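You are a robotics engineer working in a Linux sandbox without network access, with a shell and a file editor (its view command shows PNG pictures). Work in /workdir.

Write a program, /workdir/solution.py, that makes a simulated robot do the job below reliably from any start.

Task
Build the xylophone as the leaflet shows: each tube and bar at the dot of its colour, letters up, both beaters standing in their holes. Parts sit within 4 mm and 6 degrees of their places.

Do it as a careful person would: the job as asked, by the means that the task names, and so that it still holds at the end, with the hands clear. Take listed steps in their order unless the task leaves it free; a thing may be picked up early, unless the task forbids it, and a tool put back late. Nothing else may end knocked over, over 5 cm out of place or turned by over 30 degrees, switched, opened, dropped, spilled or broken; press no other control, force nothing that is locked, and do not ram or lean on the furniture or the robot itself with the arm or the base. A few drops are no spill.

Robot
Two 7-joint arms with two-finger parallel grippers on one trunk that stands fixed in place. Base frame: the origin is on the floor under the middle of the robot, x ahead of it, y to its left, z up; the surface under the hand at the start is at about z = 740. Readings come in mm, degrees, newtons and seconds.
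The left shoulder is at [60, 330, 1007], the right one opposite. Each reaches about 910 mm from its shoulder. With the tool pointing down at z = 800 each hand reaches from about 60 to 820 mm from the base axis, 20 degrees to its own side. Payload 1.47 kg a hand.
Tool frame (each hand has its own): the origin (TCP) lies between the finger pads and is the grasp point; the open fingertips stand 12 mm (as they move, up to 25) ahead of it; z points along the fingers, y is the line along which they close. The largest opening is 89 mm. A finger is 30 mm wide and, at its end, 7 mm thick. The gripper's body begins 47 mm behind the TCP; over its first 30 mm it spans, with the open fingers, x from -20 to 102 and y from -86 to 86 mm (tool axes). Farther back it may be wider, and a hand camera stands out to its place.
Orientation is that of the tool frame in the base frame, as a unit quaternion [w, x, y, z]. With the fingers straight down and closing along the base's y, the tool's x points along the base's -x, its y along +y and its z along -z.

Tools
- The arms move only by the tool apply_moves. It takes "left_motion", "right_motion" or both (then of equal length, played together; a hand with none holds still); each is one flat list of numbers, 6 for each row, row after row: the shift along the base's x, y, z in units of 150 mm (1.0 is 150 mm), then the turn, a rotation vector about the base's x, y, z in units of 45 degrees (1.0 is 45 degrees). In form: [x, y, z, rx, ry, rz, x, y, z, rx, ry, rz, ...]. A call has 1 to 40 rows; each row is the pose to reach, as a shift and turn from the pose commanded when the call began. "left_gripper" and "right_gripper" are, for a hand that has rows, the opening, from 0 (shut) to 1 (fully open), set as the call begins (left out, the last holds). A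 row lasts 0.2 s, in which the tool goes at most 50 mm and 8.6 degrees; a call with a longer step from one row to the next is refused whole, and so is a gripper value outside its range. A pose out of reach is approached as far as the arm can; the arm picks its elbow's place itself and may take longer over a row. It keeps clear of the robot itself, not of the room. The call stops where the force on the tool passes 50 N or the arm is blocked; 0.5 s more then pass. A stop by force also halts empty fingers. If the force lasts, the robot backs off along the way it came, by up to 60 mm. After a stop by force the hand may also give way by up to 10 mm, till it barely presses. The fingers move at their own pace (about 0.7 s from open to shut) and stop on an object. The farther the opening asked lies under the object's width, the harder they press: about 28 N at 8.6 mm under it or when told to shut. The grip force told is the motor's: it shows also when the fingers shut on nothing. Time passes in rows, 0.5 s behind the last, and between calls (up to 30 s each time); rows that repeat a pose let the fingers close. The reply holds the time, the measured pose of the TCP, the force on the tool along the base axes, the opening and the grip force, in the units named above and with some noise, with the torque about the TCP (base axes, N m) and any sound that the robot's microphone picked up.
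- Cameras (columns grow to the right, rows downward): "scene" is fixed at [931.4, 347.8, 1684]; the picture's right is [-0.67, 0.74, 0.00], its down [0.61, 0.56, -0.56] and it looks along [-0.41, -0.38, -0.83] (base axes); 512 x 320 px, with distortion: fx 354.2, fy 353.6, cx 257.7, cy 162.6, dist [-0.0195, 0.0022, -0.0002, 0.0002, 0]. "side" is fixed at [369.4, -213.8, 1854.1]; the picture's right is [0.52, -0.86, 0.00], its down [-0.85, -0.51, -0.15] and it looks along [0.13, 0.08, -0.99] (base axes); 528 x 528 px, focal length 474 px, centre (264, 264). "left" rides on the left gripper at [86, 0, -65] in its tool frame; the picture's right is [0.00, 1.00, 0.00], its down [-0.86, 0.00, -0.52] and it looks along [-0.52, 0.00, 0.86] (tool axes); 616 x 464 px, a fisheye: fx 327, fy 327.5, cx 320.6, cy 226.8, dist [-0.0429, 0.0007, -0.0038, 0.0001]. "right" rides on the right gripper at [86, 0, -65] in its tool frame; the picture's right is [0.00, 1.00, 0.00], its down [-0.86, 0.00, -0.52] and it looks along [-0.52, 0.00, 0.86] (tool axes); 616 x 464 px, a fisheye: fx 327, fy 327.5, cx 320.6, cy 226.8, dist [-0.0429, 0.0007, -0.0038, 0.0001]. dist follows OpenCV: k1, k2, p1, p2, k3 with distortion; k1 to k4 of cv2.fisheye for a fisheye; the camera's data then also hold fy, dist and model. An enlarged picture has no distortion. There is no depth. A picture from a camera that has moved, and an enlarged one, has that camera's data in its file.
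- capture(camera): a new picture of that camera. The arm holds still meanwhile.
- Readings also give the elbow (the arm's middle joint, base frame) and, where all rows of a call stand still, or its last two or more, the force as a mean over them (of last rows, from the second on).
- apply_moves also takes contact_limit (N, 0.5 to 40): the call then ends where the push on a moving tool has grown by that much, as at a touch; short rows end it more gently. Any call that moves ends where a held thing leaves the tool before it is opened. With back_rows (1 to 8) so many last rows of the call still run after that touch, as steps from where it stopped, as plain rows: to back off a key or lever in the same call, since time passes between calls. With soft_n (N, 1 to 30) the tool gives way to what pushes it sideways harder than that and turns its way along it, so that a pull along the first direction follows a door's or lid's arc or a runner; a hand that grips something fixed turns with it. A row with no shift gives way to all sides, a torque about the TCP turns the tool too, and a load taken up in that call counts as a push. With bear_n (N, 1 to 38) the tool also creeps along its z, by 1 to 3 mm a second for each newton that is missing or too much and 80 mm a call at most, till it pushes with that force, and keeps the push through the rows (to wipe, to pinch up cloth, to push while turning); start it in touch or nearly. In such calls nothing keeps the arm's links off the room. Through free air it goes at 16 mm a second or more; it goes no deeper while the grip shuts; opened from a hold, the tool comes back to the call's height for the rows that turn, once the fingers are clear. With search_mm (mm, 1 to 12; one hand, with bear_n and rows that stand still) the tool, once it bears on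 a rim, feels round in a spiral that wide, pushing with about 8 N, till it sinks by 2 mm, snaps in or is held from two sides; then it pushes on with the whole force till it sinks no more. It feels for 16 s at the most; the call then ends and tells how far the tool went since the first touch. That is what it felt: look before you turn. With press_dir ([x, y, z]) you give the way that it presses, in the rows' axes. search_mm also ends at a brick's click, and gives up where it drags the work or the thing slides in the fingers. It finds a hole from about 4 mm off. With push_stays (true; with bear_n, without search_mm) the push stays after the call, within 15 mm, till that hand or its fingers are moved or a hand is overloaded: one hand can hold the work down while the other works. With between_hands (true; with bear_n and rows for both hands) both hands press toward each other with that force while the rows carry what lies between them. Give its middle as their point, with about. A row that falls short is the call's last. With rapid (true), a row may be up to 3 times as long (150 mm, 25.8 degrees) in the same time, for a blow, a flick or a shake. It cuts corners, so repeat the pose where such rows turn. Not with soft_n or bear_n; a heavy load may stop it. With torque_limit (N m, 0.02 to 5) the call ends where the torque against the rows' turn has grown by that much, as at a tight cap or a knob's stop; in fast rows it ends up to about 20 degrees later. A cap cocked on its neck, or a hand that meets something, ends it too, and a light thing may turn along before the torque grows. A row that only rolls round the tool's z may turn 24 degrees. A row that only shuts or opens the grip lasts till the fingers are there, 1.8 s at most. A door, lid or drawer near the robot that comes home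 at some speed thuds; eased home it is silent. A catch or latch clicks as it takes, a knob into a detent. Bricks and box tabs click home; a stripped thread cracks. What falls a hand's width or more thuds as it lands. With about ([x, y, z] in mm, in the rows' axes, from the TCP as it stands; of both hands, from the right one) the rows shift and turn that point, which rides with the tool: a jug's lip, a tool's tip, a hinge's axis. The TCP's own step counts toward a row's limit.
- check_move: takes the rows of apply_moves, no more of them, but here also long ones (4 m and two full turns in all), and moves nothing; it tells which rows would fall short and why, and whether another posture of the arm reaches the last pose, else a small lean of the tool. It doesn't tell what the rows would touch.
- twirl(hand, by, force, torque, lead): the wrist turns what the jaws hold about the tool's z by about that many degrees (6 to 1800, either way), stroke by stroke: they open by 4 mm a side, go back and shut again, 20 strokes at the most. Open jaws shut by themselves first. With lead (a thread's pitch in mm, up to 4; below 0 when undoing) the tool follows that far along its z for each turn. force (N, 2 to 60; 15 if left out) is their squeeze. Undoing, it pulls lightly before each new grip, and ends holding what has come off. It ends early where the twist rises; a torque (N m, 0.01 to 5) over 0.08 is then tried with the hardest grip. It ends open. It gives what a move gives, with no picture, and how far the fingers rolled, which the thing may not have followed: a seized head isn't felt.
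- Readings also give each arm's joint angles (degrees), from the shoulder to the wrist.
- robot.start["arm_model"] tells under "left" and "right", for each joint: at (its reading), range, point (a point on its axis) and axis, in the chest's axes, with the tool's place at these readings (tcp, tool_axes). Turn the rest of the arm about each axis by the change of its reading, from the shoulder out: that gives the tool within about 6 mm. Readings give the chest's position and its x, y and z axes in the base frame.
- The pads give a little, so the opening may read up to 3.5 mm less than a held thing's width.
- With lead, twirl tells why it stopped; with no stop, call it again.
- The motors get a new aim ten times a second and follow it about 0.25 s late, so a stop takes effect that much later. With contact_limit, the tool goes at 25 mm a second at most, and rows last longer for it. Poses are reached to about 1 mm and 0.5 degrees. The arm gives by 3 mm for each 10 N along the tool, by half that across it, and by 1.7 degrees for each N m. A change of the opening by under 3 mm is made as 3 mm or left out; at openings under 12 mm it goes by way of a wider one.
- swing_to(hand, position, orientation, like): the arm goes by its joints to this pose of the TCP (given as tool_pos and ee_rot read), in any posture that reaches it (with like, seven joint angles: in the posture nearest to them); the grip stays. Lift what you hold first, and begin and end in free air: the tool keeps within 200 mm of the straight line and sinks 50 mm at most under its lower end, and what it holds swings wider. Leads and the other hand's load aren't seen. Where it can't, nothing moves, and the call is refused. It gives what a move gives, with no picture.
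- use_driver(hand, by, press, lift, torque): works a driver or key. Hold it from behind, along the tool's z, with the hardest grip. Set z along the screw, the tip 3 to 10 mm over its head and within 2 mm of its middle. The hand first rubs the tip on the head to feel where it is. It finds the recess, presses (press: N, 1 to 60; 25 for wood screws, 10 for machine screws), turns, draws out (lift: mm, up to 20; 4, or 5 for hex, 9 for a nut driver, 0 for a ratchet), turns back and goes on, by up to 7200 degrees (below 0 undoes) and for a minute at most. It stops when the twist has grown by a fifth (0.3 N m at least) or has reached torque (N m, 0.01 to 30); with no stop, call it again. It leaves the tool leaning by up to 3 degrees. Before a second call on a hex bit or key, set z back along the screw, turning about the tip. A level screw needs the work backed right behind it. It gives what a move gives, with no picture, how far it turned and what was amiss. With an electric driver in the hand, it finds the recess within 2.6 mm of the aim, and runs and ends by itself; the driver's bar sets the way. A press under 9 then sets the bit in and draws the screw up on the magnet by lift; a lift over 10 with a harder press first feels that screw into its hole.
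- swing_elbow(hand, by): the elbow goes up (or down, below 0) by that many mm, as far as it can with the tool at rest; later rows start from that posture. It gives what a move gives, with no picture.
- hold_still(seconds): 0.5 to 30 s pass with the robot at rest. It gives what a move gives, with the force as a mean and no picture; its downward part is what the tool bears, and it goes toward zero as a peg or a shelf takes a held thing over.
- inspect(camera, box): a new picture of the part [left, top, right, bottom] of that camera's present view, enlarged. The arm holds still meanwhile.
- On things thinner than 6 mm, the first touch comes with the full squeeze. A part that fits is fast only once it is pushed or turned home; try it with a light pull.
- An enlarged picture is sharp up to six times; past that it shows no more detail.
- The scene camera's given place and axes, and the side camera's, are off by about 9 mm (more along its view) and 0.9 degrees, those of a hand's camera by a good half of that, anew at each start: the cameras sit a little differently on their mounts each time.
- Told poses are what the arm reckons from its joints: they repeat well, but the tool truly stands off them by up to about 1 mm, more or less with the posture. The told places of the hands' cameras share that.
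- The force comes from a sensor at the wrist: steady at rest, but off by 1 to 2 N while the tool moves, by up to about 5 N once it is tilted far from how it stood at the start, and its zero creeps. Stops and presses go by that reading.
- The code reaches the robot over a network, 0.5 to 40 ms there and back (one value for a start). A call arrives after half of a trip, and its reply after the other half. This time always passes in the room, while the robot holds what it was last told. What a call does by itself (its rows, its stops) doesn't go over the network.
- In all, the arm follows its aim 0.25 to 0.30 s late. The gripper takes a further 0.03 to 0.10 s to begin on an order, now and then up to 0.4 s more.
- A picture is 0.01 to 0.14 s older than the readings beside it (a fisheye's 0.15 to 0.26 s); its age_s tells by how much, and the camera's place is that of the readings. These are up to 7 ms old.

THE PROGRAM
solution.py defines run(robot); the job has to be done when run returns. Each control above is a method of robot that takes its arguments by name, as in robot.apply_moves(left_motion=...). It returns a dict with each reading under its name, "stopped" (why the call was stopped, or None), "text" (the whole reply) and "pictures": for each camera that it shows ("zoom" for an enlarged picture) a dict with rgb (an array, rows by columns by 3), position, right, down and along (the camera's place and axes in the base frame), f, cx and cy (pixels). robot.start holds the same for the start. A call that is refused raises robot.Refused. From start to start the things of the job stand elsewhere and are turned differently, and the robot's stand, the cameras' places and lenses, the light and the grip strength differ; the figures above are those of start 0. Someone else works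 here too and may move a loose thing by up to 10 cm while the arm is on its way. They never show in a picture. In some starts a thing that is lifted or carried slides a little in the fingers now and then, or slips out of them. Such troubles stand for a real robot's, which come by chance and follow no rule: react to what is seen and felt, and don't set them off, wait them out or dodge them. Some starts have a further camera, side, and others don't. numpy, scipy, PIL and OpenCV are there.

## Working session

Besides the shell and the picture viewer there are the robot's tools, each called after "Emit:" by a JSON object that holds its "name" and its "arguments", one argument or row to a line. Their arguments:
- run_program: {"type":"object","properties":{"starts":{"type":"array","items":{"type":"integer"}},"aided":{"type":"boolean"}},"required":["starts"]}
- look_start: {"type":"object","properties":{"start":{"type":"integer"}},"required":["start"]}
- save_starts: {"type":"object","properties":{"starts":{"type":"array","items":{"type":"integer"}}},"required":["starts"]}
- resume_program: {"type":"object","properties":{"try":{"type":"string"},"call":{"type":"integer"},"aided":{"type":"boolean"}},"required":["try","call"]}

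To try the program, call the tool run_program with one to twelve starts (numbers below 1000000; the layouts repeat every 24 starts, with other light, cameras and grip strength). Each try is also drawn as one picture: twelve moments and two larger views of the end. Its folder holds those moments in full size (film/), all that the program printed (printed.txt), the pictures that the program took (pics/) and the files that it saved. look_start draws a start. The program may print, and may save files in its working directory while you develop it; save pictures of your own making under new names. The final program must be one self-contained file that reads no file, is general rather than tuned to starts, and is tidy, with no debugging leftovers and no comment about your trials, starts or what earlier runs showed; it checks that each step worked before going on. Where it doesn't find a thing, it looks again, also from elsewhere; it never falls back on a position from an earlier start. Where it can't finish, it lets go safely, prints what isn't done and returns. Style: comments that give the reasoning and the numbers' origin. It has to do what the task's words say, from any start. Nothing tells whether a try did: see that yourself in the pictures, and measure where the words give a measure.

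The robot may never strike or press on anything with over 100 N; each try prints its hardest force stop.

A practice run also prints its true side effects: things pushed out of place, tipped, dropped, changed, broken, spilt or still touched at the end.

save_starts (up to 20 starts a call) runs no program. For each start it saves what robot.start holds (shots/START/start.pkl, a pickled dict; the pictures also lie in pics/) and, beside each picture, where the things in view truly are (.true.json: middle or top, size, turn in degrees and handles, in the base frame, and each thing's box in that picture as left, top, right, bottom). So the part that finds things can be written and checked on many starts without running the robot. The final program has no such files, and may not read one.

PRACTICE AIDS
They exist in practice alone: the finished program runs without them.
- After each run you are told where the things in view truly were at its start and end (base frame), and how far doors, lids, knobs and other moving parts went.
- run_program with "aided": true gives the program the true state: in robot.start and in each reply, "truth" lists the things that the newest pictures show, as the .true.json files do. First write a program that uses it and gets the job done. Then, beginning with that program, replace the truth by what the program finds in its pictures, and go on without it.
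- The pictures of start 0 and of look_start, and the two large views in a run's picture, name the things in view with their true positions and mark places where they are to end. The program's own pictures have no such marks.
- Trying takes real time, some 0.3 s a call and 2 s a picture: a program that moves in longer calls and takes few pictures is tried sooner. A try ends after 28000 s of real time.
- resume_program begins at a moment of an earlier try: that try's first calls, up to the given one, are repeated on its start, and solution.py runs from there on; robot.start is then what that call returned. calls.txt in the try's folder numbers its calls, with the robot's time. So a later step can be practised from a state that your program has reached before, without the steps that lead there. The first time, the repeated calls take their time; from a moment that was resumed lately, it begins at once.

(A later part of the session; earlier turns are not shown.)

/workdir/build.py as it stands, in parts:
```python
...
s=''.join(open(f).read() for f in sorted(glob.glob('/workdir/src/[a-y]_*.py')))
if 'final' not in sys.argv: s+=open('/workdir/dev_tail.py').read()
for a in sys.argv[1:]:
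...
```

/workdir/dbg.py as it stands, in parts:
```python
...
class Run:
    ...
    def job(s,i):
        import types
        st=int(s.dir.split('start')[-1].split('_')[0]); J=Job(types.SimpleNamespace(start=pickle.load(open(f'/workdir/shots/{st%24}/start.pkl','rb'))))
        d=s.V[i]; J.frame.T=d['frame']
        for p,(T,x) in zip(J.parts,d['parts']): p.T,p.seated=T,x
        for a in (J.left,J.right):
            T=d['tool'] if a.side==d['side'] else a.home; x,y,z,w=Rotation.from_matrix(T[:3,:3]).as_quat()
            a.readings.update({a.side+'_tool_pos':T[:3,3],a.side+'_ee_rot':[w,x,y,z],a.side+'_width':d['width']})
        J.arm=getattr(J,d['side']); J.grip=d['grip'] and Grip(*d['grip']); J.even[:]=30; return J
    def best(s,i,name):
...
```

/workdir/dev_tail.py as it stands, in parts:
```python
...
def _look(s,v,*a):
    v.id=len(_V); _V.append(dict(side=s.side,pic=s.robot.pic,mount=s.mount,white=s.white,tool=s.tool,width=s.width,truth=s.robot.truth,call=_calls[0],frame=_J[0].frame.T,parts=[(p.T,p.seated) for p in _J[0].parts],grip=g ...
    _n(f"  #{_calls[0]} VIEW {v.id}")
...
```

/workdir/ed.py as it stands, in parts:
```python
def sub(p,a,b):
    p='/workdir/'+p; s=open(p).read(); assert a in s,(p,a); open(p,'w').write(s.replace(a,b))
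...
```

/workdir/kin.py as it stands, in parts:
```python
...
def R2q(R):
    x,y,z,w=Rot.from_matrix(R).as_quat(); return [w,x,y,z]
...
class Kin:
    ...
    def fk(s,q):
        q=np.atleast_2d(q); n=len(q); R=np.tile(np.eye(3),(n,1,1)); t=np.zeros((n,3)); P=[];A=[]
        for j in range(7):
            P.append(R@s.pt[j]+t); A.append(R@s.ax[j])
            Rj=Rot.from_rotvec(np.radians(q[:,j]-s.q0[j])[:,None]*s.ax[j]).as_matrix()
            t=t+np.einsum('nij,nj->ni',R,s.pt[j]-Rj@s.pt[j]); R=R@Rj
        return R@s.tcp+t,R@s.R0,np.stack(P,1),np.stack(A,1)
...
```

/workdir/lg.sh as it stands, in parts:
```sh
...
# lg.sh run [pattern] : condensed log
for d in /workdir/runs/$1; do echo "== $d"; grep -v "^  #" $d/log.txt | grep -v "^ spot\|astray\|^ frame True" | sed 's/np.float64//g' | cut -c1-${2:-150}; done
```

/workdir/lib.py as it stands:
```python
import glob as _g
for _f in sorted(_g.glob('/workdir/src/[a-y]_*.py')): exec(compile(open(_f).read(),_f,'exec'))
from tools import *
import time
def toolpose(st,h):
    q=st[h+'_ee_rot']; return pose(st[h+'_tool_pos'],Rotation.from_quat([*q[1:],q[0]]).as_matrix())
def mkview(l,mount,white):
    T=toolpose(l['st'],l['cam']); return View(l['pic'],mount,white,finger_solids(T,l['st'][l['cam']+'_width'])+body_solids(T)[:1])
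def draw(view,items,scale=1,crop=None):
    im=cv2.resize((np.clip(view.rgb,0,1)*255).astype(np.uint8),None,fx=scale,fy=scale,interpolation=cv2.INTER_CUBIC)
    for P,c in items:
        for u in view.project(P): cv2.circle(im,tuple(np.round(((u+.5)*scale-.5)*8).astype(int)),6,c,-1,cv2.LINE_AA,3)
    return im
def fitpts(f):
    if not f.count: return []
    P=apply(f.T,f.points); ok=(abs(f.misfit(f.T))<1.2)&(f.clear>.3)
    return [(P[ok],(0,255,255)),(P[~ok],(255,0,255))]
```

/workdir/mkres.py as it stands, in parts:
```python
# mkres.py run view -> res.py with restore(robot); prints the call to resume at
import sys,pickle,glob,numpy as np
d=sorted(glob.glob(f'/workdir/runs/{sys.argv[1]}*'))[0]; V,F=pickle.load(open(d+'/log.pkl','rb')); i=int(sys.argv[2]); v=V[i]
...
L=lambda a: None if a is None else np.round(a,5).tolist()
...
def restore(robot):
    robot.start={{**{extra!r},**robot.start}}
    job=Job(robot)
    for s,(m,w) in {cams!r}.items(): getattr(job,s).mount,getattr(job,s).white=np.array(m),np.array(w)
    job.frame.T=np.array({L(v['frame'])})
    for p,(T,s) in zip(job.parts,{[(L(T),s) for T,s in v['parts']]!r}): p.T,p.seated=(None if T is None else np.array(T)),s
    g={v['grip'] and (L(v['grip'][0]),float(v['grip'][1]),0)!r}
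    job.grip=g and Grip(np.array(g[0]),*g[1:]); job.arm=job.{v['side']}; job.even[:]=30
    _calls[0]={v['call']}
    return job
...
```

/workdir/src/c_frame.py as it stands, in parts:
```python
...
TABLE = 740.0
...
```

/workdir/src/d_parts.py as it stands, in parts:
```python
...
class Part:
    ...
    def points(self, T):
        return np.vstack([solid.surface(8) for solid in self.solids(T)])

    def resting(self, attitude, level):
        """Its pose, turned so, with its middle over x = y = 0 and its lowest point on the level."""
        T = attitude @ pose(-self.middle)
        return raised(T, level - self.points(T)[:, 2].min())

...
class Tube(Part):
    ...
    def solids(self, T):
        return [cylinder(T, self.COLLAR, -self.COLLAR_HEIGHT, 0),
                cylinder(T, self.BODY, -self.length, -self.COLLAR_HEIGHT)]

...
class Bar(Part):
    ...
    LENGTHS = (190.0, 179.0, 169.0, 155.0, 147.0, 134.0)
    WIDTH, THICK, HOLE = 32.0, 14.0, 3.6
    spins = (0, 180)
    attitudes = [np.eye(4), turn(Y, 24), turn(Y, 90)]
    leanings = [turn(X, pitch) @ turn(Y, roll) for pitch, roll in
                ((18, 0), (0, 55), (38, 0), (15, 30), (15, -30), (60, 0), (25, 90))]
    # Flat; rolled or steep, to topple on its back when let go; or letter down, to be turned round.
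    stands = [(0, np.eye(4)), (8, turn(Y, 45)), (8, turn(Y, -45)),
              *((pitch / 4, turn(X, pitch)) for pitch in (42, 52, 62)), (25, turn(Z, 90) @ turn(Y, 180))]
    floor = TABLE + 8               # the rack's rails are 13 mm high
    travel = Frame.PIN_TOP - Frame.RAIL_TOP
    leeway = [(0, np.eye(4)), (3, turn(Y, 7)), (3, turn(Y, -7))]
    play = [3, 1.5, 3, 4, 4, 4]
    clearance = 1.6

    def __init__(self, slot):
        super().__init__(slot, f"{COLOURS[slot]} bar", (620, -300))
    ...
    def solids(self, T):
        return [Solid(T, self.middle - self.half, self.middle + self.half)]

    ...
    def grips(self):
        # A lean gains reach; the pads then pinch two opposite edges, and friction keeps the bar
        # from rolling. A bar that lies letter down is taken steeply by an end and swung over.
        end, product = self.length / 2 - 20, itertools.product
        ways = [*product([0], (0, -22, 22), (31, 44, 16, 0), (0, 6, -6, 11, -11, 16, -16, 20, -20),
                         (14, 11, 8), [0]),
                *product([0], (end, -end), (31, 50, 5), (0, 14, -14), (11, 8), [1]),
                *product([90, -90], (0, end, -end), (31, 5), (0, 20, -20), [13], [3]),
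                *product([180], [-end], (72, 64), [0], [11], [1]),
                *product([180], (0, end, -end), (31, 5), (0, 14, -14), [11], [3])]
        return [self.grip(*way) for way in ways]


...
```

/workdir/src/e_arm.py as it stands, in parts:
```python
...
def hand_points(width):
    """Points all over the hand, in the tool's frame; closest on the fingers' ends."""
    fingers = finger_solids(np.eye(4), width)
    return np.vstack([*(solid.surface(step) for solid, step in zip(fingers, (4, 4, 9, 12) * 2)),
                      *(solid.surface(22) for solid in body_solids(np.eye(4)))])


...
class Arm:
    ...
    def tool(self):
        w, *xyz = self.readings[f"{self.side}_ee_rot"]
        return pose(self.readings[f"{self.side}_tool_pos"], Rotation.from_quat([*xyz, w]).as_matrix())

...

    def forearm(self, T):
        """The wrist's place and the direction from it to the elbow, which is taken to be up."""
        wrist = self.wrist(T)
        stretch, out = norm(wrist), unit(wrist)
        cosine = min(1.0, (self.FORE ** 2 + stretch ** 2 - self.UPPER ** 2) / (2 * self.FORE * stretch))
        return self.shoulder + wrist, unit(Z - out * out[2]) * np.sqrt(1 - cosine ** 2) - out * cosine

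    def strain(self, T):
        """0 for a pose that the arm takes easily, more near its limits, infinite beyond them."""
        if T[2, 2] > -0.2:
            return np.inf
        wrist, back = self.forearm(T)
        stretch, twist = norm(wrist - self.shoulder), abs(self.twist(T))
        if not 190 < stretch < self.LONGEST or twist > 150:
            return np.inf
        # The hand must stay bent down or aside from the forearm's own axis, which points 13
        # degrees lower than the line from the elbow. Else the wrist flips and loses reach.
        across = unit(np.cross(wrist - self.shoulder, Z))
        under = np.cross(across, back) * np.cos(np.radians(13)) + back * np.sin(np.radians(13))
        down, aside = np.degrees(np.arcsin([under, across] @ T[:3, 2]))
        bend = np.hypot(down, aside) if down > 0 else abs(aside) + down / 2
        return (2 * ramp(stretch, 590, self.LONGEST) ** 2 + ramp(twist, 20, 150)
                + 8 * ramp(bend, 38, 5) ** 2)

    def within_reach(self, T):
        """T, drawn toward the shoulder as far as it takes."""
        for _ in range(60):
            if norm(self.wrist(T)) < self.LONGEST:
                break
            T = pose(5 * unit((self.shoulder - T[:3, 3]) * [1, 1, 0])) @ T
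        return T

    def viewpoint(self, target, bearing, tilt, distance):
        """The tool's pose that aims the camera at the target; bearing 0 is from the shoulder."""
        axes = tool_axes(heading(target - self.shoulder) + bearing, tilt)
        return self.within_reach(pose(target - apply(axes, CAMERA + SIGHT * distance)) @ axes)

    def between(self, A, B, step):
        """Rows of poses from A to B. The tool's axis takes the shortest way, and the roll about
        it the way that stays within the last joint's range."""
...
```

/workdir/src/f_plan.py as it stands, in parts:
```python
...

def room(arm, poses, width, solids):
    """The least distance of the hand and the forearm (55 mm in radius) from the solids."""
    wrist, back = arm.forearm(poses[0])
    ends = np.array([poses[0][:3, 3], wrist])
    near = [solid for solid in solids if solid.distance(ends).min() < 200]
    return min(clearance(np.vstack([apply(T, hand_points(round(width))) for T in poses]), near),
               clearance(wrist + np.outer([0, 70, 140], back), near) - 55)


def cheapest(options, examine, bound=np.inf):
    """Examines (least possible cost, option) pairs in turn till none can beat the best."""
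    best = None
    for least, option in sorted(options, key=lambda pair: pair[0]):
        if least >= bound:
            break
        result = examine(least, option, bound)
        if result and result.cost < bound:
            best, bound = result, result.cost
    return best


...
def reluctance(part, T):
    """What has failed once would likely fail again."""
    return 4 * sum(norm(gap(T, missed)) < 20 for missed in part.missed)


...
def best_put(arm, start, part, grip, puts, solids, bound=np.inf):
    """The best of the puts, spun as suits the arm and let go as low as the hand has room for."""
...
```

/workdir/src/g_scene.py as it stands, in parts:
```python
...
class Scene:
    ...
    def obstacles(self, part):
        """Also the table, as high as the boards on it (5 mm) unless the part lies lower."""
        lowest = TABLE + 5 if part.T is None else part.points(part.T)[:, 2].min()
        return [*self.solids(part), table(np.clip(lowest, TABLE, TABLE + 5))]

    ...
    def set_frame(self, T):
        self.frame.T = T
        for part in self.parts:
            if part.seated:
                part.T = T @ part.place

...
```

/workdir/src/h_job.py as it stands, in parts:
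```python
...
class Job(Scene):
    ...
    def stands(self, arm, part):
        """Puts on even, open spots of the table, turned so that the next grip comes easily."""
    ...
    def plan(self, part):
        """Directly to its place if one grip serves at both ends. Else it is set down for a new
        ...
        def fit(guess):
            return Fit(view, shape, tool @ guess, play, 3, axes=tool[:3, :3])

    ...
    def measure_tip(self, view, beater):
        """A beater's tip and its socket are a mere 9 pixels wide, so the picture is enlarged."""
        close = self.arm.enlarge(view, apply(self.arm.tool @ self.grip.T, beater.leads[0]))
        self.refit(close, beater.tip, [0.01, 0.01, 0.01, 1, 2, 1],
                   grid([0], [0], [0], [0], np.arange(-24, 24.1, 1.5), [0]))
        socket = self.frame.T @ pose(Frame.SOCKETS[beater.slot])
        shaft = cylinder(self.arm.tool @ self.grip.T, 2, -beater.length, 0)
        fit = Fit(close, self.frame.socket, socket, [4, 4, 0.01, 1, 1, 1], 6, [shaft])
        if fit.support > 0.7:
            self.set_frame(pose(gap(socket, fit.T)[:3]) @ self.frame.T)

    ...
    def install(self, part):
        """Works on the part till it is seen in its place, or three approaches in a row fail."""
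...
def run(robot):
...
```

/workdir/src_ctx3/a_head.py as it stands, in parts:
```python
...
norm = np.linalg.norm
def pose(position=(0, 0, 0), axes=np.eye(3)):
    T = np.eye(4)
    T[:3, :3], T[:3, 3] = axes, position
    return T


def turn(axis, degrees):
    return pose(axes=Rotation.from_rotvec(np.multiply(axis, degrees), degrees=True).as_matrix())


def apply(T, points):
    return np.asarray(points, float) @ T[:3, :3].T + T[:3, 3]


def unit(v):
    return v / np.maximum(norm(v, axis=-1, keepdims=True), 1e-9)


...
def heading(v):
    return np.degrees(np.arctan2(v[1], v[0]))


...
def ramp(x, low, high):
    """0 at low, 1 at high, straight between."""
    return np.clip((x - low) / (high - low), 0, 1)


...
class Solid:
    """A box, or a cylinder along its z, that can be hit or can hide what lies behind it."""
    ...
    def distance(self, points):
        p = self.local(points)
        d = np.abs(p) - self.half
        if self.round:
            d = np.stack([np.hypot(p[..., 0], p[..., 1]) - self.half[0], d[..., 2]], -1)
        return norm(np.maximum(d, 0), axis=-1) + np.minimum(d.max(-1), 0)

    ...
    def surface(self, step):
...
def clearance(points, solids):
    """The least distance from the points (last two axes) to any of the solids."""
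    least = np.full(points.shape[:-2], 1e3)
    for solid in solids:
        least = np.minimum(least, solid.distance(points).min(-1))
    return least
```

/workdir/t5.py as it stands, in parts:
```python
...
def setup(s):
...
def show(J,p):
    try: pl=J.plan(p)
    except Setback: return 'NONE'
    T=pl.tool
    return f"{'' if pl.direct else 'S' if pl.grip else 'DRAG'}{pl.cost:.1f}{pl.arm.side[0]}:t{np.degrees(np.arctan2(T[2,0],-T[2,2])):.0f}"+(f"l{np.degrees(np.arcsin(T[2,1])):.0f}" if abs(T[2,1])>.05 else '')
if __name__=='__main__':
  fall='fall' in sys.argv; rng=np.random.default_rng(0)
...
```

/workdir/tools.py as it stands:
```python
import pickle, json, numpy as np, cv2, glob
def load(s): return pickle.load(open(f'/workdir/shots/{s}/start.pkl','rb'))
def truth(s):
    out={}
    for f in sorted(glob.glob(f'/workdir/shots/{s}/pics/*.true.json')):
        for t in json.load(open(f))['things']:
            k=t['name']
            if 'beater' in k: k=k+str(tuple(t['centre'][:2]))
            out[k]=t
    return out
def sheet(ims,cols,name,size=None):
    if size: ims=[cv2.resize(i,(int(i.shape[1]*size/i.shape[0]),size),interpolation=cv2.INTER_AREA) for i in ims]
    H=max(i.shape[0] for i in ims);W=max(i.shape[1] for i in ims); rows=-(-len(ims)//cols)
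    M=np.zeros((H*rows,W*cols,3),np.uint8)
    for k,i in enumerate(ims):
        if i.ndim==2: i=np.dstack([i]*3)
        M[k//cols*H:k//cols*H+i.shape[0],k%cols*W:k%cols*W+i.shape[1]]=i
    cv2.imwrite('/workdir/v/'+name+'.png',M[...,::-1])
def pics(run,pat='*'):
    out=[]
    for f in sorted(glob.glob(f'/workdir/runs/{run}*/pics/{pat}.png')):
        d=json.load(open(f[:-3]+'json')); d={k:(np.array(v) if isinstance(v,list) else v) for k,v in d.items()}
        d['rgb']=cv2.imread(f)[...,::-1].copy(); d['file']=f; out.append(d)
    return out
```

```bash
cd /workdir && python3 - <<'E'
from ed import *
sub('src/h_job.py',"if fit.support > 0.7:\n            self.set_frame(pose(gap","if fit.support > 0.65:\n            self.set_frame(pose(gap")
sub('dev_tail.py',"frame=_J[0].frame.T,","frame=_J[0].frame.T,even=_J[0].even.astype(np.uint8),block=[(b.T,b.half) for b in _J[0].block],")
sub('mkres.py',"job.even[:]=30\n","job.even[:]={'np.frombuffer(__import__(\"zlib\").decompress(%r),np.uint8).reshape(job.even.shape)'%__import__('zlib').compress(v['even'].tobytes()) if 'even' in v else 30}\n    job.block=[Solid(np.array(T),-np.array(h),h) for T,h in {[(L(T),L(h)) for T,h in v.get('block',[])]}]\n")
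sub('dbg.py',"J.even[:]=30; return J","J.even[:]=d.get('even',30); J.block=[Solid(T,-h,h) for T,h in d.get('block',[])]; return J")
E
python3 mkres.py 014_start6 61; cat > e2.py <<'E'
def DEV(robot):
    job=restore(robot); job.install(job.bars[5])
E
python3 build.py res.py e2.py
```

```text
resume at 302
1854 lines
```

Emit:
{"name": "resume_program", "arguments": {
  "try": "014_start6",
  "call": 302,
  "aided": true
}}

```text
start 6: the program ran to its end; ended at 680 s after 91 calls; force stops 0; side effects: none; picture: runs/015_start6/film.png
truly, at the start (base frame, mm): xylophone frame middle [674.0, -23.0, 810.0], turned -69.0 degrees; red resonator middle [635.0, 325.0, 788.0], turned -90.0 degrees; red bar middle [581.0, -330.0, 760.0], turned 180.0 degrees; orange resonator middle [493.0, 150.0, 778.0], turned 168.0 degrees; orange bar middle [755.0, -330.0, 760.0], turned 180.0 degrees; yellow resonator middle [635.0, 245.0, 779.0], turned -90.0 degrees; yellow bar middle [469.0, -280.0, 758.0], turned 4.0 degrees; green resonator middle [565.0, 325.0, 774.0], turned -90.0 degrees; green bar middle [639.0, -330.0, 760.0], turned 180.0 degrees; blue resonator middle [548.0, 381.0, 766.0], turned -9.0 degrees; blue bar middle [523.0, -330.0, 760.0], turned 180.0 degrees; purple resonator middle [565.0, 245.0, 766.0], turned -90.0 degrees; purple bar middle [697.0, -330.0, 760.0], turned 180.0 degrees; xylophone beater middle [707.0, 326.0, 838.0], turned -90.0 degrees; xylophone beater middle [705.0, 244.0, 838.0], turned -90.0 degrees; tube board middle [595.0, 285.0, 762.0], turned -90.0 degrees
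truly, at the end (base frame, mm): xylophone frame middle [674.0, -23.0, 810.0], turned -69.0 degrees; red resonator middle [624.0, 105.0, 809.0], turned -106.0 degrees; red bar middle [624.0, 107.0, 865.0], turned -69.0 degrees; orange resonator middle [641.0, 62.0, 814.0], turned 172.0 degrees; orange bar middle [640.0, 63.0, 865.0], turned 111.0 degrees; yellow resonator middle [657.0, 20.0, 818.0], turned -97.0 degrees; yellow bar middle [657.0, 21.0, 865.0], turned -69.0 degrees; green resonator middle [674.0, -23.0, 823.0], turned -97.0 degrees; green bar middle [673.0, -22.0, 865.0], turned 111.0 degrees; blue resonator middle [690.0, -65.0, 826.0], turned -19.0 degrees; blue bar middle [691.0, -66.0, 865.0], turned 111.0 degrees; purple resonator middle [708.0, -108.0, 830.0], turned -82.0 degrees; purple bar middle [708.0, -109.0, 865.0], turned 112.0 degrees; xylophone beater middle [707.0, 326.0, 838.0], turned -90.0 degrees; xylophone beater middle [705.0, 245.0, 837.0], turned -90.0 degrees; xylophone leaflet middle [951.0, -10.0, 873.0], turned -88.0 degrees
purple bar: the fingers met something on the way down
purple bar: the fingers met something on the way down
purple bar: the fingers met something on the way down
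purple bar: the fingers met something on the way down
purple bar: the fingers met something on the way down
purple bar: the fingers met something on the way down
```

```bash
cd /workdir; grep -v "^ spot\|^ frame True\|VIEW" runs/015_start6/log.txt | sed 's/np.float64//g; s/right_gripper/g/' | cut -c1-170 | head -120
```

```text
INSTALL purple bar call 302 cpu 1
  #303 r apply n6  [661.6, -232.9, 1014.7] F [-0.4, -0.6, -0.2] w 40.0 q [-74, 59, 90, 116, -48, 29, -17] t 503.7 
  #304 r swing n0  [734.4, -233.0, 1032.7] F [-0.6, -0.8, -0.4] w 40.0 q [-32, 31, 37, 86, 39, 52, -61] t 506.2 
  #305 r apply n6 {'g': 0.16} [734.5, -231.3, 839.5] F [-0.2, -0.8, -0.4] w 14.0 q [-31, 48, 37, 92, 42, 36, -79] t 508.0 
 close v0 0.84 [721 -209 743] err[-1 0 -1] tilt174/173
 DRAG 2.2 r az48 tilt50 lean-22 [15 -46 0]
  #307 r apply n3 {'g': 0.0} [734.6, -231.4, 839.9] F [-0.2, -0.8, -0.5] w 0.0 q [-31, 48, 37, 92, 42, 36, -79] t 513.1 
  #308 r apply n3  [722.0, -220.5, 798.8] F [-0.3, -0.4, -0.3] w 0.0 q [-31, 51, 38, 94, 44, 31, -84] t 514.2 
  #309 r apply n12 {'contact_limit': 5} [718.6, -218.0, 785.0] F [-0.2, -0.6, 0.4] w 0.0 q [-31, 53, 39, 95, 45, 29, -87] t 517.1 stopped in row 12 (right hand): the forc
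  #310 r apply n11 {'bear_n': 6, 'press_dir': [0, 0, -1]} [734.5, -262.7, 786.8] F [-2.7, 0.3, 7.7] w 0.0 q [-33, 55, 36, 89, 42, 35, -85] t 519.8 
  #311 r apply n3  [750.3, -278.6, 837.4] F [-0.3, -0.5, -0.5] w 0.0 q [-32, 51, 34, 85, 39, 41, -79] t 521.0 
  #312 r apply n6  [750.1, -278.1, 1032.6] F [-0.4, -0.5, -0.4] w 0.0 q [-33, 36, 35, 79, 37, 56, -62] t 524.8 
  #313 r swing n0  [676.8, -265.0, 1018.4] F [0.1, 0.0, 0.1] w 0.0 q [-56, 26, 65, 135, -1, -35, -31] t 527.3 
  #314 r apply n6 {'g': 0.54} [676.4, -263.7, 828.1] F [-0.1, -0.2, 0.3] w 47.9 q [-38, 59, 43, 128, -12, -56, -43] t 529.1 
 close v1 0.99 [737 -250 745] err[-1 0 -1] tilt179/180
 PICK 26.2 r az17 tilt72 lean1 open 48 STAGE
  #316 r apply n2 {'g': 0.54} [679.4, -267.8, 801.6] F [-0.3, -0.2, 0.1] w 47.9 q [-39, 65, 43, 125, -15, -57, -41] t 532.0 
  #317 r apply n8 {'contact_limit': 6} [681.8, -265.7, 793.5] F [-0.2, -0.1, 0.0] w 47.9 q [-38, 67, 42, 123, -17, -58, -41] t 533.6 stopped in row 6 (right hand): the ar
SETBACK #317 the fingers met something on the way down
  #318 r apply n3 {'g': 0.61} [681.7, -265.1, 794.6] F [-0.3, 0.0, -0.1] w 54.0 q [-38, 68, 43, 123, -17, -58, -41] t 535.0 
  #319 r apply n3  [680.5, -265.5, 851.2] F [0.0, -0.3, 0.0] w 54.0 q [-41, 57, 46, 129, -12, -55, -38] t 536.1 
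  #320 r apply n5  [680.3, -267.4, 829.9] F [0.0, -0.3, 0.3] w 54.0 q [-40, 60, 45, 127, -13, -55, -39] t 539.8 
 close v2 0.97 [740 -248 745] err[0 1 -1] tilt178/180
 PICK 30.4 r az17 tilt72 lean2 open 48 STAGE
  #322 r apply n2 {'g': 0.54} [681.4, -264.7, 802.7] F [0.1, 0.1, 0.4] w 47.9 q [-38, 64, 42, 124, -15, -57, -41] t 542.9 
  #323 r apply n8 {'contact_limit': 6} [685.8, -263.6, 796.1] F [-0.3, -0.2, 0.1] w 47.9 q [-37, 67, 41, 122, -16, -59, -41] t 544.4 stopped in row 6 (right hand): the ar
SETBACK #323 the fingers met something on the way down
  #324 r apply n3 {'g': 0.61} [685.4, -263.3, 796.8] F [0.0, -0.1, 0.1] w 54.0 q [-37, 67, 42, 122, -17, -59, -41] t 545.8 
  #325 r apply n3  [685.5, -263.4, 854.6] F [0.0, -0.1, 0.1] w 54.0 q [-39, 56, 45, 128, -11, -56, -38] t 546.9 
  #326 r apply n5  [681.3, -262.9, 830.5] F [0.1, 0.2, 0.6] w 54.0 q [-39, 60, 44, 127, -12, -56, -40] t 550.9 
 close v3 0.83 [743 -247 746] err[-3 -1 0] tilt178/180
 PICK 34.1 r az17 tilt74 lean-1 open 48 STAGE
  #328 r apply n2 {'g': 0.54} [684.4, -265.4, 800.4] F [0.1, -0.1, 0.0] w 47.9 q [-39, 67, 43, 123, -18, -57, -39] t 554.5 
  #329 r apply n8 {'contact_limit': 6} [687.6, -263.2, 801.8] F [0.0, 0.1, 0.0] w 47.9 q [-38, 68, 42, 122, -19, -58, -39] t 555.8 stopped in row 4 (right hand): the arm 
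SETBACK #329 the fingers met something on the way down
  #330 r apply n3 {'g': 0.61} [687.5, -262.9, 802.9] F [-0.2, 0.2, -0.2] w 54.0 q [-38, 68, 42, 122, -20, -58, -39] t 557.1 
  #331 r apply n3  [687.0, -264.1, 860.0] F [-0.1, 0.2, 0.1] w 54.0 q [-41, 57, 46, 127, -15, -55, -36] t 558.3 
  #332 r apply n5  [687.4, -264.4, 1013.0] F [0.0, 0.3, 0.2] w 54.0 q [-54, 32, 62, 133, -6, -39, -25] t 562.3 
  #333 r swing n0  [746.5, -239.3, 1009.6] F [0.5, 0.2, -0.1] w 54.0 q [5, 45, 3, 45, 0, 82, -9] t 565.4 
  #334 r apply n6 {'g': 0.45} [785.2, -234.9, 836.2] F [0.0, 0.6, 0.3] w 40.0 q [5, 59, 3, 48, -1, 65, -10] t 567.3 
 close v4 0.93 [749 -244 747] err[0 0 1] tilt180/180
  #336 r apply n6  [750.6, -239.0, 1009.1] F [-0.1, 0.4, -0.2] w 40.0 q [5, 47, 3, 41, -1, 84, -9] t 572.7 
  #337 r swing n0  [691.5, -262.4, 1013.5] F [0.0, -0.2, 0.3] w 40.0 q [-49, 27, 55, 131, -9, -36, -17] t 575.8 
  #338 r apply n6 {'g': 0.54} [691.3, -261.7, 831.7] F [0.0, 0.0, -0.1] w 47.9 q [-35, 57, 39, 125, -15, -55, -32] t 577.5 
 close v5 0.95 [749 -243 746] err[-1 1 0] tilt179/180
 PICK 38.8 r az18 tilt72 lean1 open 48 STAGE
  #340 r apply n2 {'g': 0.54} [690.2, -260.8, 802.4] F [0.1, 0.1, 0.2] w 47.9 q [-33, 62, 37, 122, -17, -57, -33] t 581.3 
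  #341 r apply n8 {'contact_limit': 6} [694.6, -260.5, 802.4] F [-0.1, 0.2, 0.3] w 47.9 q [-33, 63, 37, 120, -18, -58, -33] t 582.6 stopped in row 4 (right hand): the arm
SETBACK #341 the fingers met something on the way down
  #342 r apply n3 {'g': 0.61} [693.4, -261.1, 800.5] F [0.1, 0.3, 0.0] w 54.0 q [-33, 63, 37, 121, -18, -57, -33] t 583.9 
  #343 r apply n3  [693.3, -259.5, 860.4] F [-0.1, 0.2, -0.1] w 54.0 q [-35, 53, 40, 126, -14, -54, -30] t 585.0 
  #344 r apply n5  [690.7, -260.4, 829.9] F [-0.1, 0.2, 0.2] w 54.0 q [-33, 57, 38, 124, -16, -56, -31] t 589.5 
 close v6 0.96 [752 -242 744] err[-1 0 -2] tilt179/180
 PICK 42.3 r az18 tilt72 lean-1 open 48 STAGE
  #346 r apply n2 {'g': 0.54} [695.5, -260.9, 800.7] F [0.0, 0.3, 0.0] w 47.9 q [-33, 63, 37, 121, -18, -56, -32] t 592.9 
  #347 r apply n8 {'contact_limit': 6} [692.2, -260.4, 812.3] F [0.2, 0.2, 0.0] w 47.9 q [-34, 61, 38, 122, -18, -56, -31] t 595.0 stopped in row 4 (right hand): the arm 
SETBACK #347 the fingers met something on the way down
  #348 r apply n3 {'g': 0.61} [692.1, -260.3, 812.4] F [0.3, 0.1, 0.1] w 54.0 q [-34, 61, 38, 122, -18, -56, -31] t 596.3 
  #349 r apply n3  [692.3, -260.2, 871.9] F [-0.1, 0.0, 0.1] w 54.0 q [-36, 51, 41, 127, -14, -52, -28] t 597.5 
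  #350 r apply n6  [695.0, -261.5, 829.3] F [0.3, 0.3, 0.3] w 54.0 q [-34, 58, 38, 123, -17, -55, -30] t 601.2 
 close v7 0.84 [753 -241 746] err[-2 0 0] tilt178/180
 PICK 46.1 r az18 tilt74 lean0 open 48 STAGE
  #352 r apply n2 {'g': 0.54} [695.3, -259.7, 804.0] F [0.1, 0.2, 0.0] w 47.9 q [-33, 64, 37, 120, -19, -58, -32] t 604.3 
  #353 r apply n8 {'contact_limit': 6} [698.5, -258.4, 808.0] F [0.1, 0.3, -0.1] w 47.9 q [-33, 64, 37, 119, -20, -58, -31] t 605.4 stopped in row 3 (right hand): the arm
SETBACK #353 the fingers met something on the way down
  #354 r apply n3 {'g': 0.61} [698.5, -259.4, 806.1] F [0.1, 0.2, -0.1] w 54.0 q [-33, 64, 37, 119, -20, -57, -31] t 606.7 
  #355 r apply n3  [697.5, -259.4, 866.1] F [0.1, 0.1, 0.0] w 54.0 q [-35, 53, 40, 125, -16, -54, -28] t 607.8 
  #356 r apply n6  [694.5, -258.6, 828.6] F [0.0, 0.2, 0.0] w 54.0 q [-33, 59, 37, 123, -18, -57, -30] t 611.7 
 close v8 0.83 [758 -238 746] err[-3 0 0] tilt178/180
 PICK 44.2 r az18 tilt66 lean0 open 48 STAGE
  #358 r apply n3 {'g': 0.54} [700.8, -257.1, 803.5] F [0.2, 0.1, 0.1] w 47.9 q [-32, 57, 37, 122, -11, -48, -32] t 615.0 
  #359 r apply n8 {'contact_limit': 6} [700.4, -257.0, 771.2] F [0.3, 0.8, 0.7] w 47.6 q [-30, 63, 35, 118, -14, -51, -33] t 617.1 
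  #360 r apply n3 {'g': 0.0} [700.3, -257.7, 771.0] F [0.1, 0.4, 0.0] w 31.9 q [-30, 63, 35, 118, -14, -51, -33] t 618.5 
  #361 r apply n4  [699.6, -257.5, 801.0] F [0.1, 0.2, -0.3] w 31.9 q [-31, 58, 37, 122, -12, -49, -31] t 619.8 
  #362 r apply n22  [623.7, -365.5, 882.2] F [0.1, -0.6, -1.1] w 31.9 q [-69, 60, 63, 95, 11, 63, 57] t 625.8 
  #363 r apply n3  [615.9, -377.1, 881.4] F [0.2, -1.0, -1.2] w 31.9 q [-65, 60, 58, 87, 12, 74, 68] t 626.9 
 grip v9 0.56/95 best0.62 [-1 -0.1 2.4 1.2 -0.2 -0.6] err[-1 0 3] tilt52/50
  #365 r apply n6  [617.7, -378.8, 851.5] F [0.3, -1.0, -1.1] w 31.9 q [-63, 64, 56, 85, 10, 74, 67] t 634.7 
  #366 r apply n10 {'contact_limit': 5} [617.6, -379.8, 833.1] F [0.3, -1.1, -0.6] w 31.9 q [-62, 65, 55, 84, 10, 73, 66] t 636.9 stopped in row 9 (right hand): the force
  #367 r apply n3 {'g': 0.44} [617.7, -378.8, 832.8] F [-0.2, -0.7, -0.6] w 38.9 q [-62, 65, 55, 84, 10, 73, 66] t 638.3 
  #368 r apply n4  [617.9, -378.6, 861.4] F [0.2, -0.7, -1.0] w 38.9 q [-63, 62, 56, 85, 11, 74, 67] t 639.6 
  #369 r apply n2  [618.3, -379.1, 891.3] F [0.2, -0.9, -0.7] w 38.9 q [-63, 60, 57, 85, 13, 76, 69] t 640.6 
 let go [617 -319 803] tilt 52
  #370 r apply n6  [618.0, -379.0, 1068.2] F [0.3, -0.7, -0.6] w 38.9 q [-65, 50, 66, 75, 18, 89, 82] t 643.4 
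  #371 r swing n0  [616.1, -311.0, 1018.9] F [0.9, 0.9, -0.2] w 38.9 q [27, 21, -14, 86, -30, 83, -69] t 647.1 
  #372 r apply n5 {'g': 0.54} [616.8, -309.7, 873.4] F [1.3, 1.3, -0.2] w 47.9 q [25, 29, -13, 97, -31, 66, -59] t 648.8 
 close v10 0.8 [618 -341 766] err[1 -1 -1] tilt1/0
  #374 r apply n5  [616.7, -309.8, 1018.5] F [0.9, 1.2, 0.1] w 47.9 q [26, 22, -12, 85, -30, 83, -69] t 653.1 
  #375 r swing n0  [618.8, -344.4, 1010.8] F [-0.1, 0.1, -0.5] w 47.9 q [-8, 18, 1, 86, 15, 78, -101] t 654.7 
  #376 r apply n6 {'g': 0.54} [618.5, -345.3, 840.4] F [0.2, 0.3, -0.5] w 47.9 q [-8, 27, 2, 102, 17, 54, -107] t 656.5 
 close v11 0.95 [618 -340 767] err[1 0 0] tilt2/0
 PICK 3.2 r az92 tilt16 lean-2 open 48 direct
  #378 r apply n2 {'g': 0.54} [618.9, -344.3, 811.8] F [0.3, 0.0, -0.2] w 47.9 q [-9, 30, 3, 102, 18, 52, -109] t 658.2 
  #379 r apply n8 {'contact_limit': 6} [618.5, -344.4, 781.4] F [0.4, -0.2, -0.3] w 47.9 q [-9, 33, 3, 102, 18, 49, -111] t 660.3 
  #380 r apply n3 {'g': 0.0} [618.7, -344.5, 781.8] F [0.0, 0.1, -0.4] w 31.9 q [-9, 33, 3, 102, 18, 49, -111] t 661.9 
  #381 r apply n4  [618.5, -344.9, 811.9] F [0.5, 0.1, -0.8] w 31.9 q [-10, 30, 3, 102, 17, 52, -110] t 663.2 
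  #382 r apply n22  [705.1, -109.5, 958.4] F [0.3, 0.5, -0.7] w 31.9 q [24, 30, -7, 81, 6, 51, -6] t 668.2 
 grip v12 0.93/88 [-0.2 1.5 0.1 0.4 -1.2 -0.3] err[-1 -2 -1] tilt1/1
  #384 r apply n6  [701.5, -108.1, 919.4] F [0.2, 0.3, -0.5] w 31.9 q [24, 31, -7, 88, 6, 43, -5] t 670.2 
 grip v13 0.95/87 [1.1 -0.1 -1.1 -0.9 0.9 -0.4] err[0 -1 1] tilt1/2
  #386 r apply n2  [702.2, -109.6, 914.0] F [0.3, 0.6, -0.4] w 31.9 q [24, 32, -6, 87, 6, 44, -6] t 671.2 
  #387 r apply n2  [702.2, -109.6, 912.1] F [0.1, 0.2, -0.7] w 31.9 q [23, 32, -6, 86, 7, 45, -6] t 672.2 
  #388 r apply n10 {'contact_limit': 5} [702.4, -109.6, 899.9] F [0.4, 0.1, -0.7] w 31.9 q [23, 33, -6, 88, 6, 42, -7] t 674.7 
 peck in az22 tilt16 lean-0
  #389 r apply n3 {'contact_limit': 6} [702.3, -109.7, 893.4] F [0.4, 0.4, -0.7] w 31.9 q [23, 33, -6, 88, 7, 41, -7] t 675.9 
  #390 r apply n3 {'g': 0.44} [702.3, -109.7, 893.5] F [0.4, 0.3, -0.3] w 39.2 q [23, 33, -6, 88, 7, 41, -7] t 677.2 
  #391 r apply n4  [702.8, -110.9, 921.4] F [0.3, 0.2, -0.1] w 39.2 q [23, 31, -6, 86, 6, 45, -6] t 678.5 
  #392 r apply n2  [703.0, -110.4, 951.3] F [0.5, 0.4, -0.1] w 39.2 q [23, 30, -6, 83, 6, 49, -6] t 679.6 
 let go [707 -109 880] tilt 0
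 CHECK v14 purple bar 1.0 [0.7 -1 0.3 0.3 0.5 0.5] err[-1 0 0] tilt1/0
END call 393 cpu 56
```

```bash
cd /workdir && grep -h "#317 \|#347 \|#353 " runs/015_start6/log.txt | cut -c130-400; cat kin.py | head -60; python3 - <<'E'
import pickle
d=pickle.load(open('/workdir/shots/6/start.pkl','rb')); m=d['arm_model']['right']; print(m)
E
```

```text
3.6 stopped in row 6 (right hand): the arm was blocked (forearm on something outside)

0 stopped in row 4 (right hand): the arm was blocked (forearm on something outside)

.4 stopped in row 3 (right hand): the arm was blocked (forearm on something outside)

import numpy as np, cv2
from scipy.spatial.transform import Rotation as Rot
def rot(axis,deg):
    a=np.asarray(axis,float); return Rot.from_rotvec(a/np.linalg.norm(a)*deg,degrees=True).as_matrix()
X,Y,Z=np.eye(3)
def q2R(q): return Rot.from_quat([q[1],q[2],q[3],q[0]]).as_matrix()
def R2q(R):
    x,y,z,w=Rot.from_matrix(R).as_quat(); return [w,x,y,z]
def tool(az,tilt,lean=0):
    # camera side (tool x) toward azimuth az, fingers tilted toward az by tilt
    return rot(Z,az)@rot(X,lean)@rot(Y,-tilt)@np.diag([1.,-1,-1])
class Kin:
    def __init__(s,m,chest):
        s.q0=np.array(m['at']); s.lo,s.hi=np.array(m['range']).T
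        s.pt=np.array(m['point'])+chest; s.ax=np.array(m['axis']); s.ax/=np.linalg.norm(s.ax,axis=1)[:,None]
        s.tcp=np.array(m['tcp'])+chest; s.R0=np.array(m['tool_axes']).T
    def fk(s,q):
        q=np.atleast_2d(q); n=len(q); R=np.tile(np.eye(3),(n,1,1)); t=np.zeros((n,3)); P=[];A=[]
        for j in range(7):
            P.append(R@s.pt[j]+t); A.append(R@s.ax[j])
            Rj=Rot.from_rotvec(np.radians(q[:,j]-s.q0[j])[:,None]*s.ax[j]).as_matrix()
            t=t+np.einsum('nij,nj->ni',R,s.pt[j]-Rj@s.pt[j]); R=R@Rj
        return R@s.tcp+t,R@s.R0,np.stack(P,1),np.stack(A,1)
    def ik(s,p,R,q,pref=None,it=80):
        p=np.atleast_2d(p); R=np.reshape(R,(-1,3,3)); n=len(p); q=np.broadcast_to(q,(n,7)).astype(float).copy()
        for k in range(it):
            pp,RR,P,A=s.fk(q)
            e=np.hstack([(p-pp)/300,Rot.from_matrix(R@RR.transpose(0,2,1)).as_rotvec()])
            J=np.concatenate([np.cross(A,pp[:,None]-P)/300,A],2).transpose(0,2,1)
            Ji=J.transpose(0,2,1)@np.linalg.inv(J@J.transpose(0,2,1)+2e-3*np.eye(6))
            dq=np.einsum('nij,nj->ni',Ji,e)
            if pref is not None and k<it-15:
                g=np.radians(pref-q)*np.array([1,.2,1,.2,1,.2,0.05])*0.2
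                dq+=g-np.einsum('nij,nj->ni',Ji@J,g)
            dq=np.degrees(dq); dq*=np.minimum(1,15/np.maximum(1e-9,np.abs(dq).max(1)))[:,None]
            q=np.clip(q+dq,s.lo+2,s.hi-2)
        return q,np.linalg.norm(e,axis=1)*300
{'at': [76.83, -37.6, -44.41, 124.19, -25.46, 85.18, -138.68], 'range': [[-175.0, 175.0], [-116.0, 118.0], [-175.0, 175.0], [-3.0, 181.0], [-175.0, 175.0], [-95.0, 178.0], [-175.0, 175.0]], 'point': [[60.0, -330.0, 0.0], [60.0, -330.0, 0.0], [19.3, -504.1, 232.1], [61.8, -483.5, 255.0], [344.5, -279.2, 295.8], [344.5, -279.2, 295.8], [401.7, -229.2, 198.8]], 'axis': [[0.0, 0.0, 1.0], [-0.9737, 0.2278, 0.0], [-0.139, -0.5941, 0.7923], [-0.5693, 0.7026, 0.4269], [0.7484, 0.6578, -0.0847], [-0.6603, 0.751, -0.0016], [0.0006, -0.0016, -1.0]], 'slides': [False, False, False, False, False, False, False], 'tcp': [401.8, -229.4, 49.0], 'tool_axes': [[-1.0, 0.0, -0.0006], [0.0, 1.0, -0.0016], [0.0006, -0.0016, -1.0]]}
```

```bash
cd /workdir && cat > t9.py <<'E'
from dbg import *
import kin
st=pickle.load(open('shots/6/start.pkl','rb')); K=kin.Kin(st['arm_model']['right'],np.array(st['chest position']))
J=Run('015_start6').job(1)
for q in ([-38,67,42,123,-17,-58,-41],[-34,61,38,122,-18,-56,-31],[-33,64,37,119,-20,-58,-31],[-30,63,35,118,-14,-51,-33]):
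    p,R,P,A=K.fk(np.array(q,float)); T=pose(p[0],R[0]); print(p.round(),'elbow',P[0,3].round(),'wrist',P[0,4].round(),'fore axis',A[0,4].round(2),'j6',A[0,5].round(2),'model',J.right.forearm(T)[0].round())
E
python3 t9.py; python3 dbg.py 015_start6 1: 5: 9:
```

```text
[[ 685. -268.  795.]] elbow [ 306. -478. 1086.] wrist [ 429. -294.  813.] fore axis [ 0.14  0.6  -0.79] j6 [-0.04  0.8   0.6 ] model [ 441. -262.  879.]
[[ 697. -262.  817.]] elbow [ 307. -458. 1113.] wrist [ 442. -303.  828.] fore axis [ 0.18  0.51 -0.84] j6 [-0.11  0.86  0.5 ] model [ 448. -263.  888.]
[[ 704. -264.  812.]] elbow [ 313. -457. 1098.] wrist [ 449. -303.  813.] fore axis [ 0.18  0.51 -0.84] j6 [-0.13  0.86  0.5 ] model [ 458. -263.  889.]
[[ 705. -260.  773.]] elbow [ 318. -444. 1102.] wrist [ 453. -298.  813.] fore axis [ 0.18  0.48 -0.86] j6 [-0.06  0.87  0.48] model [ 459. -262.  851.]
```

```bash
cd /workdir && ls runs/015_start6/film; python3 - <<'E'
from tools import *
import glob,cv2
f=sorted(glob.glob('/workdir/runs/015_start6/film/*.png'))
ims=[cv2.imread(x)[...,::-1] for x in f[-4:-1]]; print(ims[0].shape); sheet(ims,3,'b')
E
```

```text
00_0s.png
01_26s.png
02_67s.png
03_95s.png
04_123s.png
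05_154s.png
06_221s.png
07_275s.png
08_342s.png
09_425s.png
10_593s.png
11_680s.png
(400, 640, 3)
```

View /workdir/runs/015_start6/film/10_593s.png

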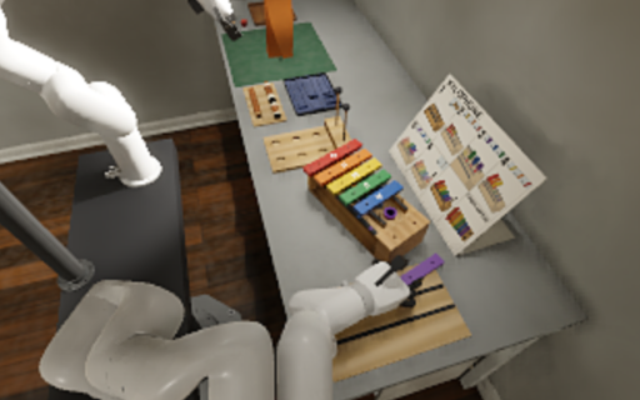

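```bash
cd /workdir && python3 - <<'E'
from ed import *
between('src/e_arm.py','    def forearm(self, T):','    def within_reach(','''    def forearm(self, T):
        """The wrist's place and the direction from it to the elbow, which is taken to be up;
        then the angles by which the hand is bent down and aside from the forearm's own axis."""
        wrist = self.wrist(T)
        stretch, out = norm(wrist), unit(wrist)
        cosine = min(1.0, (self.FORE ** 2 + stretch ** 2 - self.UPPER ** 2) / (2 * self.FORE * stretch))
        back = unit(Z - out * out[2]) * np.sqrt(1 - cosine ** 2) - out * cosine
        # That axis points 13 degrees lower than the line from the elbow.
        across = unit(np.cross(wrist, Z))
        under = np.cross(across, back) * np.cos(np.radians(13)) + back * np.sin(np.radians(13))
        return self.shoulder + wrist, back, *np.degrees(np.arcsin([under, across] @ T[:3, 2]))

    def strain(self, T):
        """0 for a pose that the arm takes easily, more near its limits, infinite beyond them."""
        if T[2, 2] > -0.2:
            return np.inf
        wrist, _, down, aside = self.forearm(T)
        stretch, twist = norm(wrist - self.shoulder), abs(self.twist(T))
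        if not 190 < stretch < self.LONGEST or twist > 150:
            return np.inf
        # With the hand in line with the forearm or above it, the wrist flips and loses reach.
        bend = np.hypot(down, aside) if down > 0 else abs(aside) + down / 2
        return (2 * ramp(stretch, 590, self.LONGEST) ** 2 + ramp(twist, 20, 150)
                + 8 * ramp(bend, 38, 5) ** 2)

    def room(self, poses, width, solids):
        """The least distance from the solids of the hand at the poses and of the arm at the first."""
        T = poses[0]
        wrist, back, down, aside = self.forearm(T)
        wrists = [wrist]
        if down < 10 - abs(aside) / 4:      # flipped, it hangs below the last joint
            wrists.append(T[:3, 3] - self.HAND * T[:3, 2] - self.OFFSET * unit(Z - T[:3, 2] * T[2, 2]))
        near = [solid for solid in solids if solid.distance(np.array([T[:3, 3], wrist])).min() < 200]
        # The forearm is 55 mm in radius, and the wrist's housing stands out by 80.
        return min(clearance(np.vstack([apply(P, hand_points(round(width))) for P in poses]), near),
                   clearance(wrist + np.outer([70, 140], back), near) - 55,
                   clearance(np.array(wrists), near) - 82)

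''')
between('src/f_plan.py','def room(arm','def cheapest(','')
import re
for f in ('f_plan','g_scene'):
    p=f'/workdir/src/{f}.py'; s=open(p).read(); s=s.replace('room(arm, ','arm.room('); open(p,'w').write(s)
sub('src/f_plan.py','return 4 * sum(','return 7 * sum(')
sub('src/d_parts.py','(72, 64), [0], [11], [1]','(64, 56, 48), [0], [11], [1]')
sub('src/d_parts.py','for pitch in (42, 52, 62))','for pitch in (52, 62, 72))')
E
cat > t10.py <<'E'
# kinematic multi-step test: random falls, hugging walls half of the time
from t5 import *
import collections
def plot(J,p,txt):
    im=np.full((300,500,3),40,np.uint8)
    def px(P): return np.stack([250-P[:,1]*.5,(900-P[:,0])*.5],1).astype(int)
    for s in J.solids(p): cv2.polylines(im,[cv2.convexHull(px(s.surface(10)))],True,(200,200,200))
    for s in p.solids(p.T): cv2.polylines(im,[cv2.convexHull(px(s.surface(10)))],True,(255,80,0))
    cv2.putText(im,txt,(4,14),0,.45,(255,255,0)); return im
def settle(p,T):
    c=apply(T,p.middle)
    if isinstance(p,Bar):
        A=np.eye(4) if T[2,2]>0 else turn(Y,180); yaw=heading(T[:3,1])-90
    else:
        A=np.eye(4) if T[2,2]>.95 else p.attitudes[1]; yaw=heading(T[:3,2])
    return pose((*c[:2],0))@turn(Z,yaw)@p.resting(A,TABLE)
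def case(seed,kinds):
    rng=np.random.default_rng(seed)
    s=int(rng.integers(24)); J=setup(s); k={'t':rng.integers(0,6),'b':rng.integers(6,12),'m':rng.integers(12,14)}[kinds[rng.integers(len(kinds))]]
    for p in J.parts[:k]: p.T=J.frame.T@p.place; p.seated=True
    p=J.parts[k]; T0=p.T
    if T0 is None: return None
    hug=rng.random()<.5
    A=(p.attitudes[1] if rng.random()<.9 or k>11 else p.attitudes[2]) if p not in J.bars else [np.eye(4),np.eye(4),turn(Y,90),turn(Y,180)][rng.integers(4)]
    for _ in range(5000):
        xy=T0[:3,3]+(J.frame.T[:3,3]-T0[:3,3])*rng.uniform(0,1)+rng.normal(0,50,3)
        p.T=pose((*xy[:2],0))@turn(Z,rng.uniform(0,360))@p.resting(A,TABLE)
        P=p.points(p.T)
        if clearance(P,J.solids(p))>0 and P[:,0].min()>380 and P[:,0].max()<830 and (not hug or np.mean(np.sort(J.solids()[0].distance(P))[:len(P)//3])<14): return s,J,p
if __name__=='__main__':
  ims=[]; res=[]; t0=time.time(); seed=int(sys.argv[1])
  while time.time()-t0<float(sys.argv[3]) and len(ims)<9:
    seed+=1; c=case(seed,sys.argv[2])
    if not c: continue
    s,J,p=c; seq=''; t1=time.time()
    for _ in range(7):
        try: pl=J.plan(p)
        except Setback: seq+='!'; break
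        if pl.direct: seq+='P'; break
        if pl.grip:
            seq+='S'; T0=p.T; p.T=None; arm=pl.arm; arm.readings[arm.side+'_tool_pos']=pl.tool[:3,3]; arm.readings[arm.side+'_ee_rot']=kin.R2q(pl.tool[:3,:3])
            put=best_put(arm,pl.tool,p,pl.grip,J.stands(arm,p),J.obstacles(p)); p.T=settle(p,put.goal) if put else T0; seq+='' if put else '?'
        else: seq+='D'; p.T=pose(pl.drag)@p.T
    res.append(seq)
    if seq[-1]!='P' or len(seq)>4: ims.append(plot(J,p,f'{seed} {p.name} {seq} z{p.T[2,2]:.1f}')); print(seed,p.name,seq,round(time.time()-t1),flush=True)
  print(collections.Counter(res))
  if ims: sheet(ims,3,'a'+sys.argv[2])
E
export OMP_NUM_THREADS=1; (python3 t10.py 1000 t 400 > o1.txt 2>&1 &) ; python3 t10.py 2000 b 400; sleep 30; cat o1.txt
```

```text
Counter({'DSP': 4, 'DP': 3, 'SP': 2, 'P': 2, 'DDDP': 1})
1004 red tube DSSSP 47
1008 orange tube DS?S?S?S?S?S? 87
Counter({'SP': 7, 'DSP': 5, 'P': 2, 'DSSSP': 1, 'DSSP': 1, 'DS?S?S?S?S?S?': 1, 'SSP': 1})
```

```bash
cd /workdir && export OMP_NUM_THREADS=1; cat > t9.py <<'E'
from t10 import *
import cProfile,pstats
def f():
    for seed,k in ((1008,'t'),(2002,'b'),(2003,'b'),(1003,'t')):
        s,J,p=case(seed,k); t=time.time(); print(seed,p.name,show(J,p),round(time.time()-t,1))
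print(len(hand_points(40)))
cProfile.run('f()','/tmp/p.out'); pstats.Stats('/tmp/p.out').sort_stats('cumtime').print_stats(22)
E
python3 t9.py | cut -c1-140
```

```text
1496
1008 orange tube DRAG0.3l:t0 9.4
2002 red bar DRAG11.3r:t0 27.2
2003 purple bar S21.6r:t31 12.1
1003 orange tube DRAG3.3l:t-20 18.6
Sat Dec 26 15:32:19 2026    /tmp/p.out

         24142084 function calls (24139292 primitive calls) in 67.504 seconds

   Ordered by: cumulative time
   List reduced from 318 to 22 due to restriction <22>

   ncalls  tottime  percall  cumtime  percall filename:lineno(function)
        1    0.000    0.000   67.505   67.505 {built-in method builtins.exec}
        1    0.000    0.000   67.505   67.505 <string>:1(<module>)
        1    0.001    0.001   67.505   67.505 /workdir/t9.py:3(f)
        4    0.001    0.000   67.316   16.829 /workdir/t5.py:20(show)
        4    0.005    0.001   67.315   16.829 /workdir/src/h_job.py:44(plan)
     7223    0.537    0.000   57.481    0.008 /workdir/src/e_arm.py:124(room)
   772875   13.005    0.000   57.377    0.000 /workdir/src/a_head.py:92(distance)
    24354    0.819    0.000   53.487    0.002 /workdir/src/a_head.py:135(clearance)
  2794/14    0.015    0.000   51.742    3.696 /workdir/src/f_plan.py:16(cheapest)
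     2775    0.009    0.000   51.717    0.019 /workdir/src/h_job.py:50(examine)
     2775    0.052    0.000   49.524    0.018 /workdir/src/f_plan.py:41(best_pick)
     2341    0.039    0.000   47.384    0.020 /workdir/src/f_plan.py:42(examine)
  2450107   33.441    0.000   33.441    0.000 {method 'reduce' of 'numpy.ufunc' objects}
   780035    0.312    0.000   23.262    0.000 {method 'max' of 'numpy.ndarray' objects}
        3    0.085    0.028   11.259    3.753 /workdir/src/f_plan.py:72(best_drag)
   772875    5.211    0.000    5.211    0.000 /workdir/src/a_head.py:89(local)
        8    0.053    0.007    4.199    0.525 /workdir/src/h_job.py:23(stands)
    19185    0.561    0.000    3.142    0.000 /workdir/src/e_arm.py:99(forearm)
    14062    0.030    0.000    3.056    0.000 /workdir/src/f_plan.py:28(effort)
      749    0.001    0.000    2.853    0.004 {built-in method builtins.all}
```

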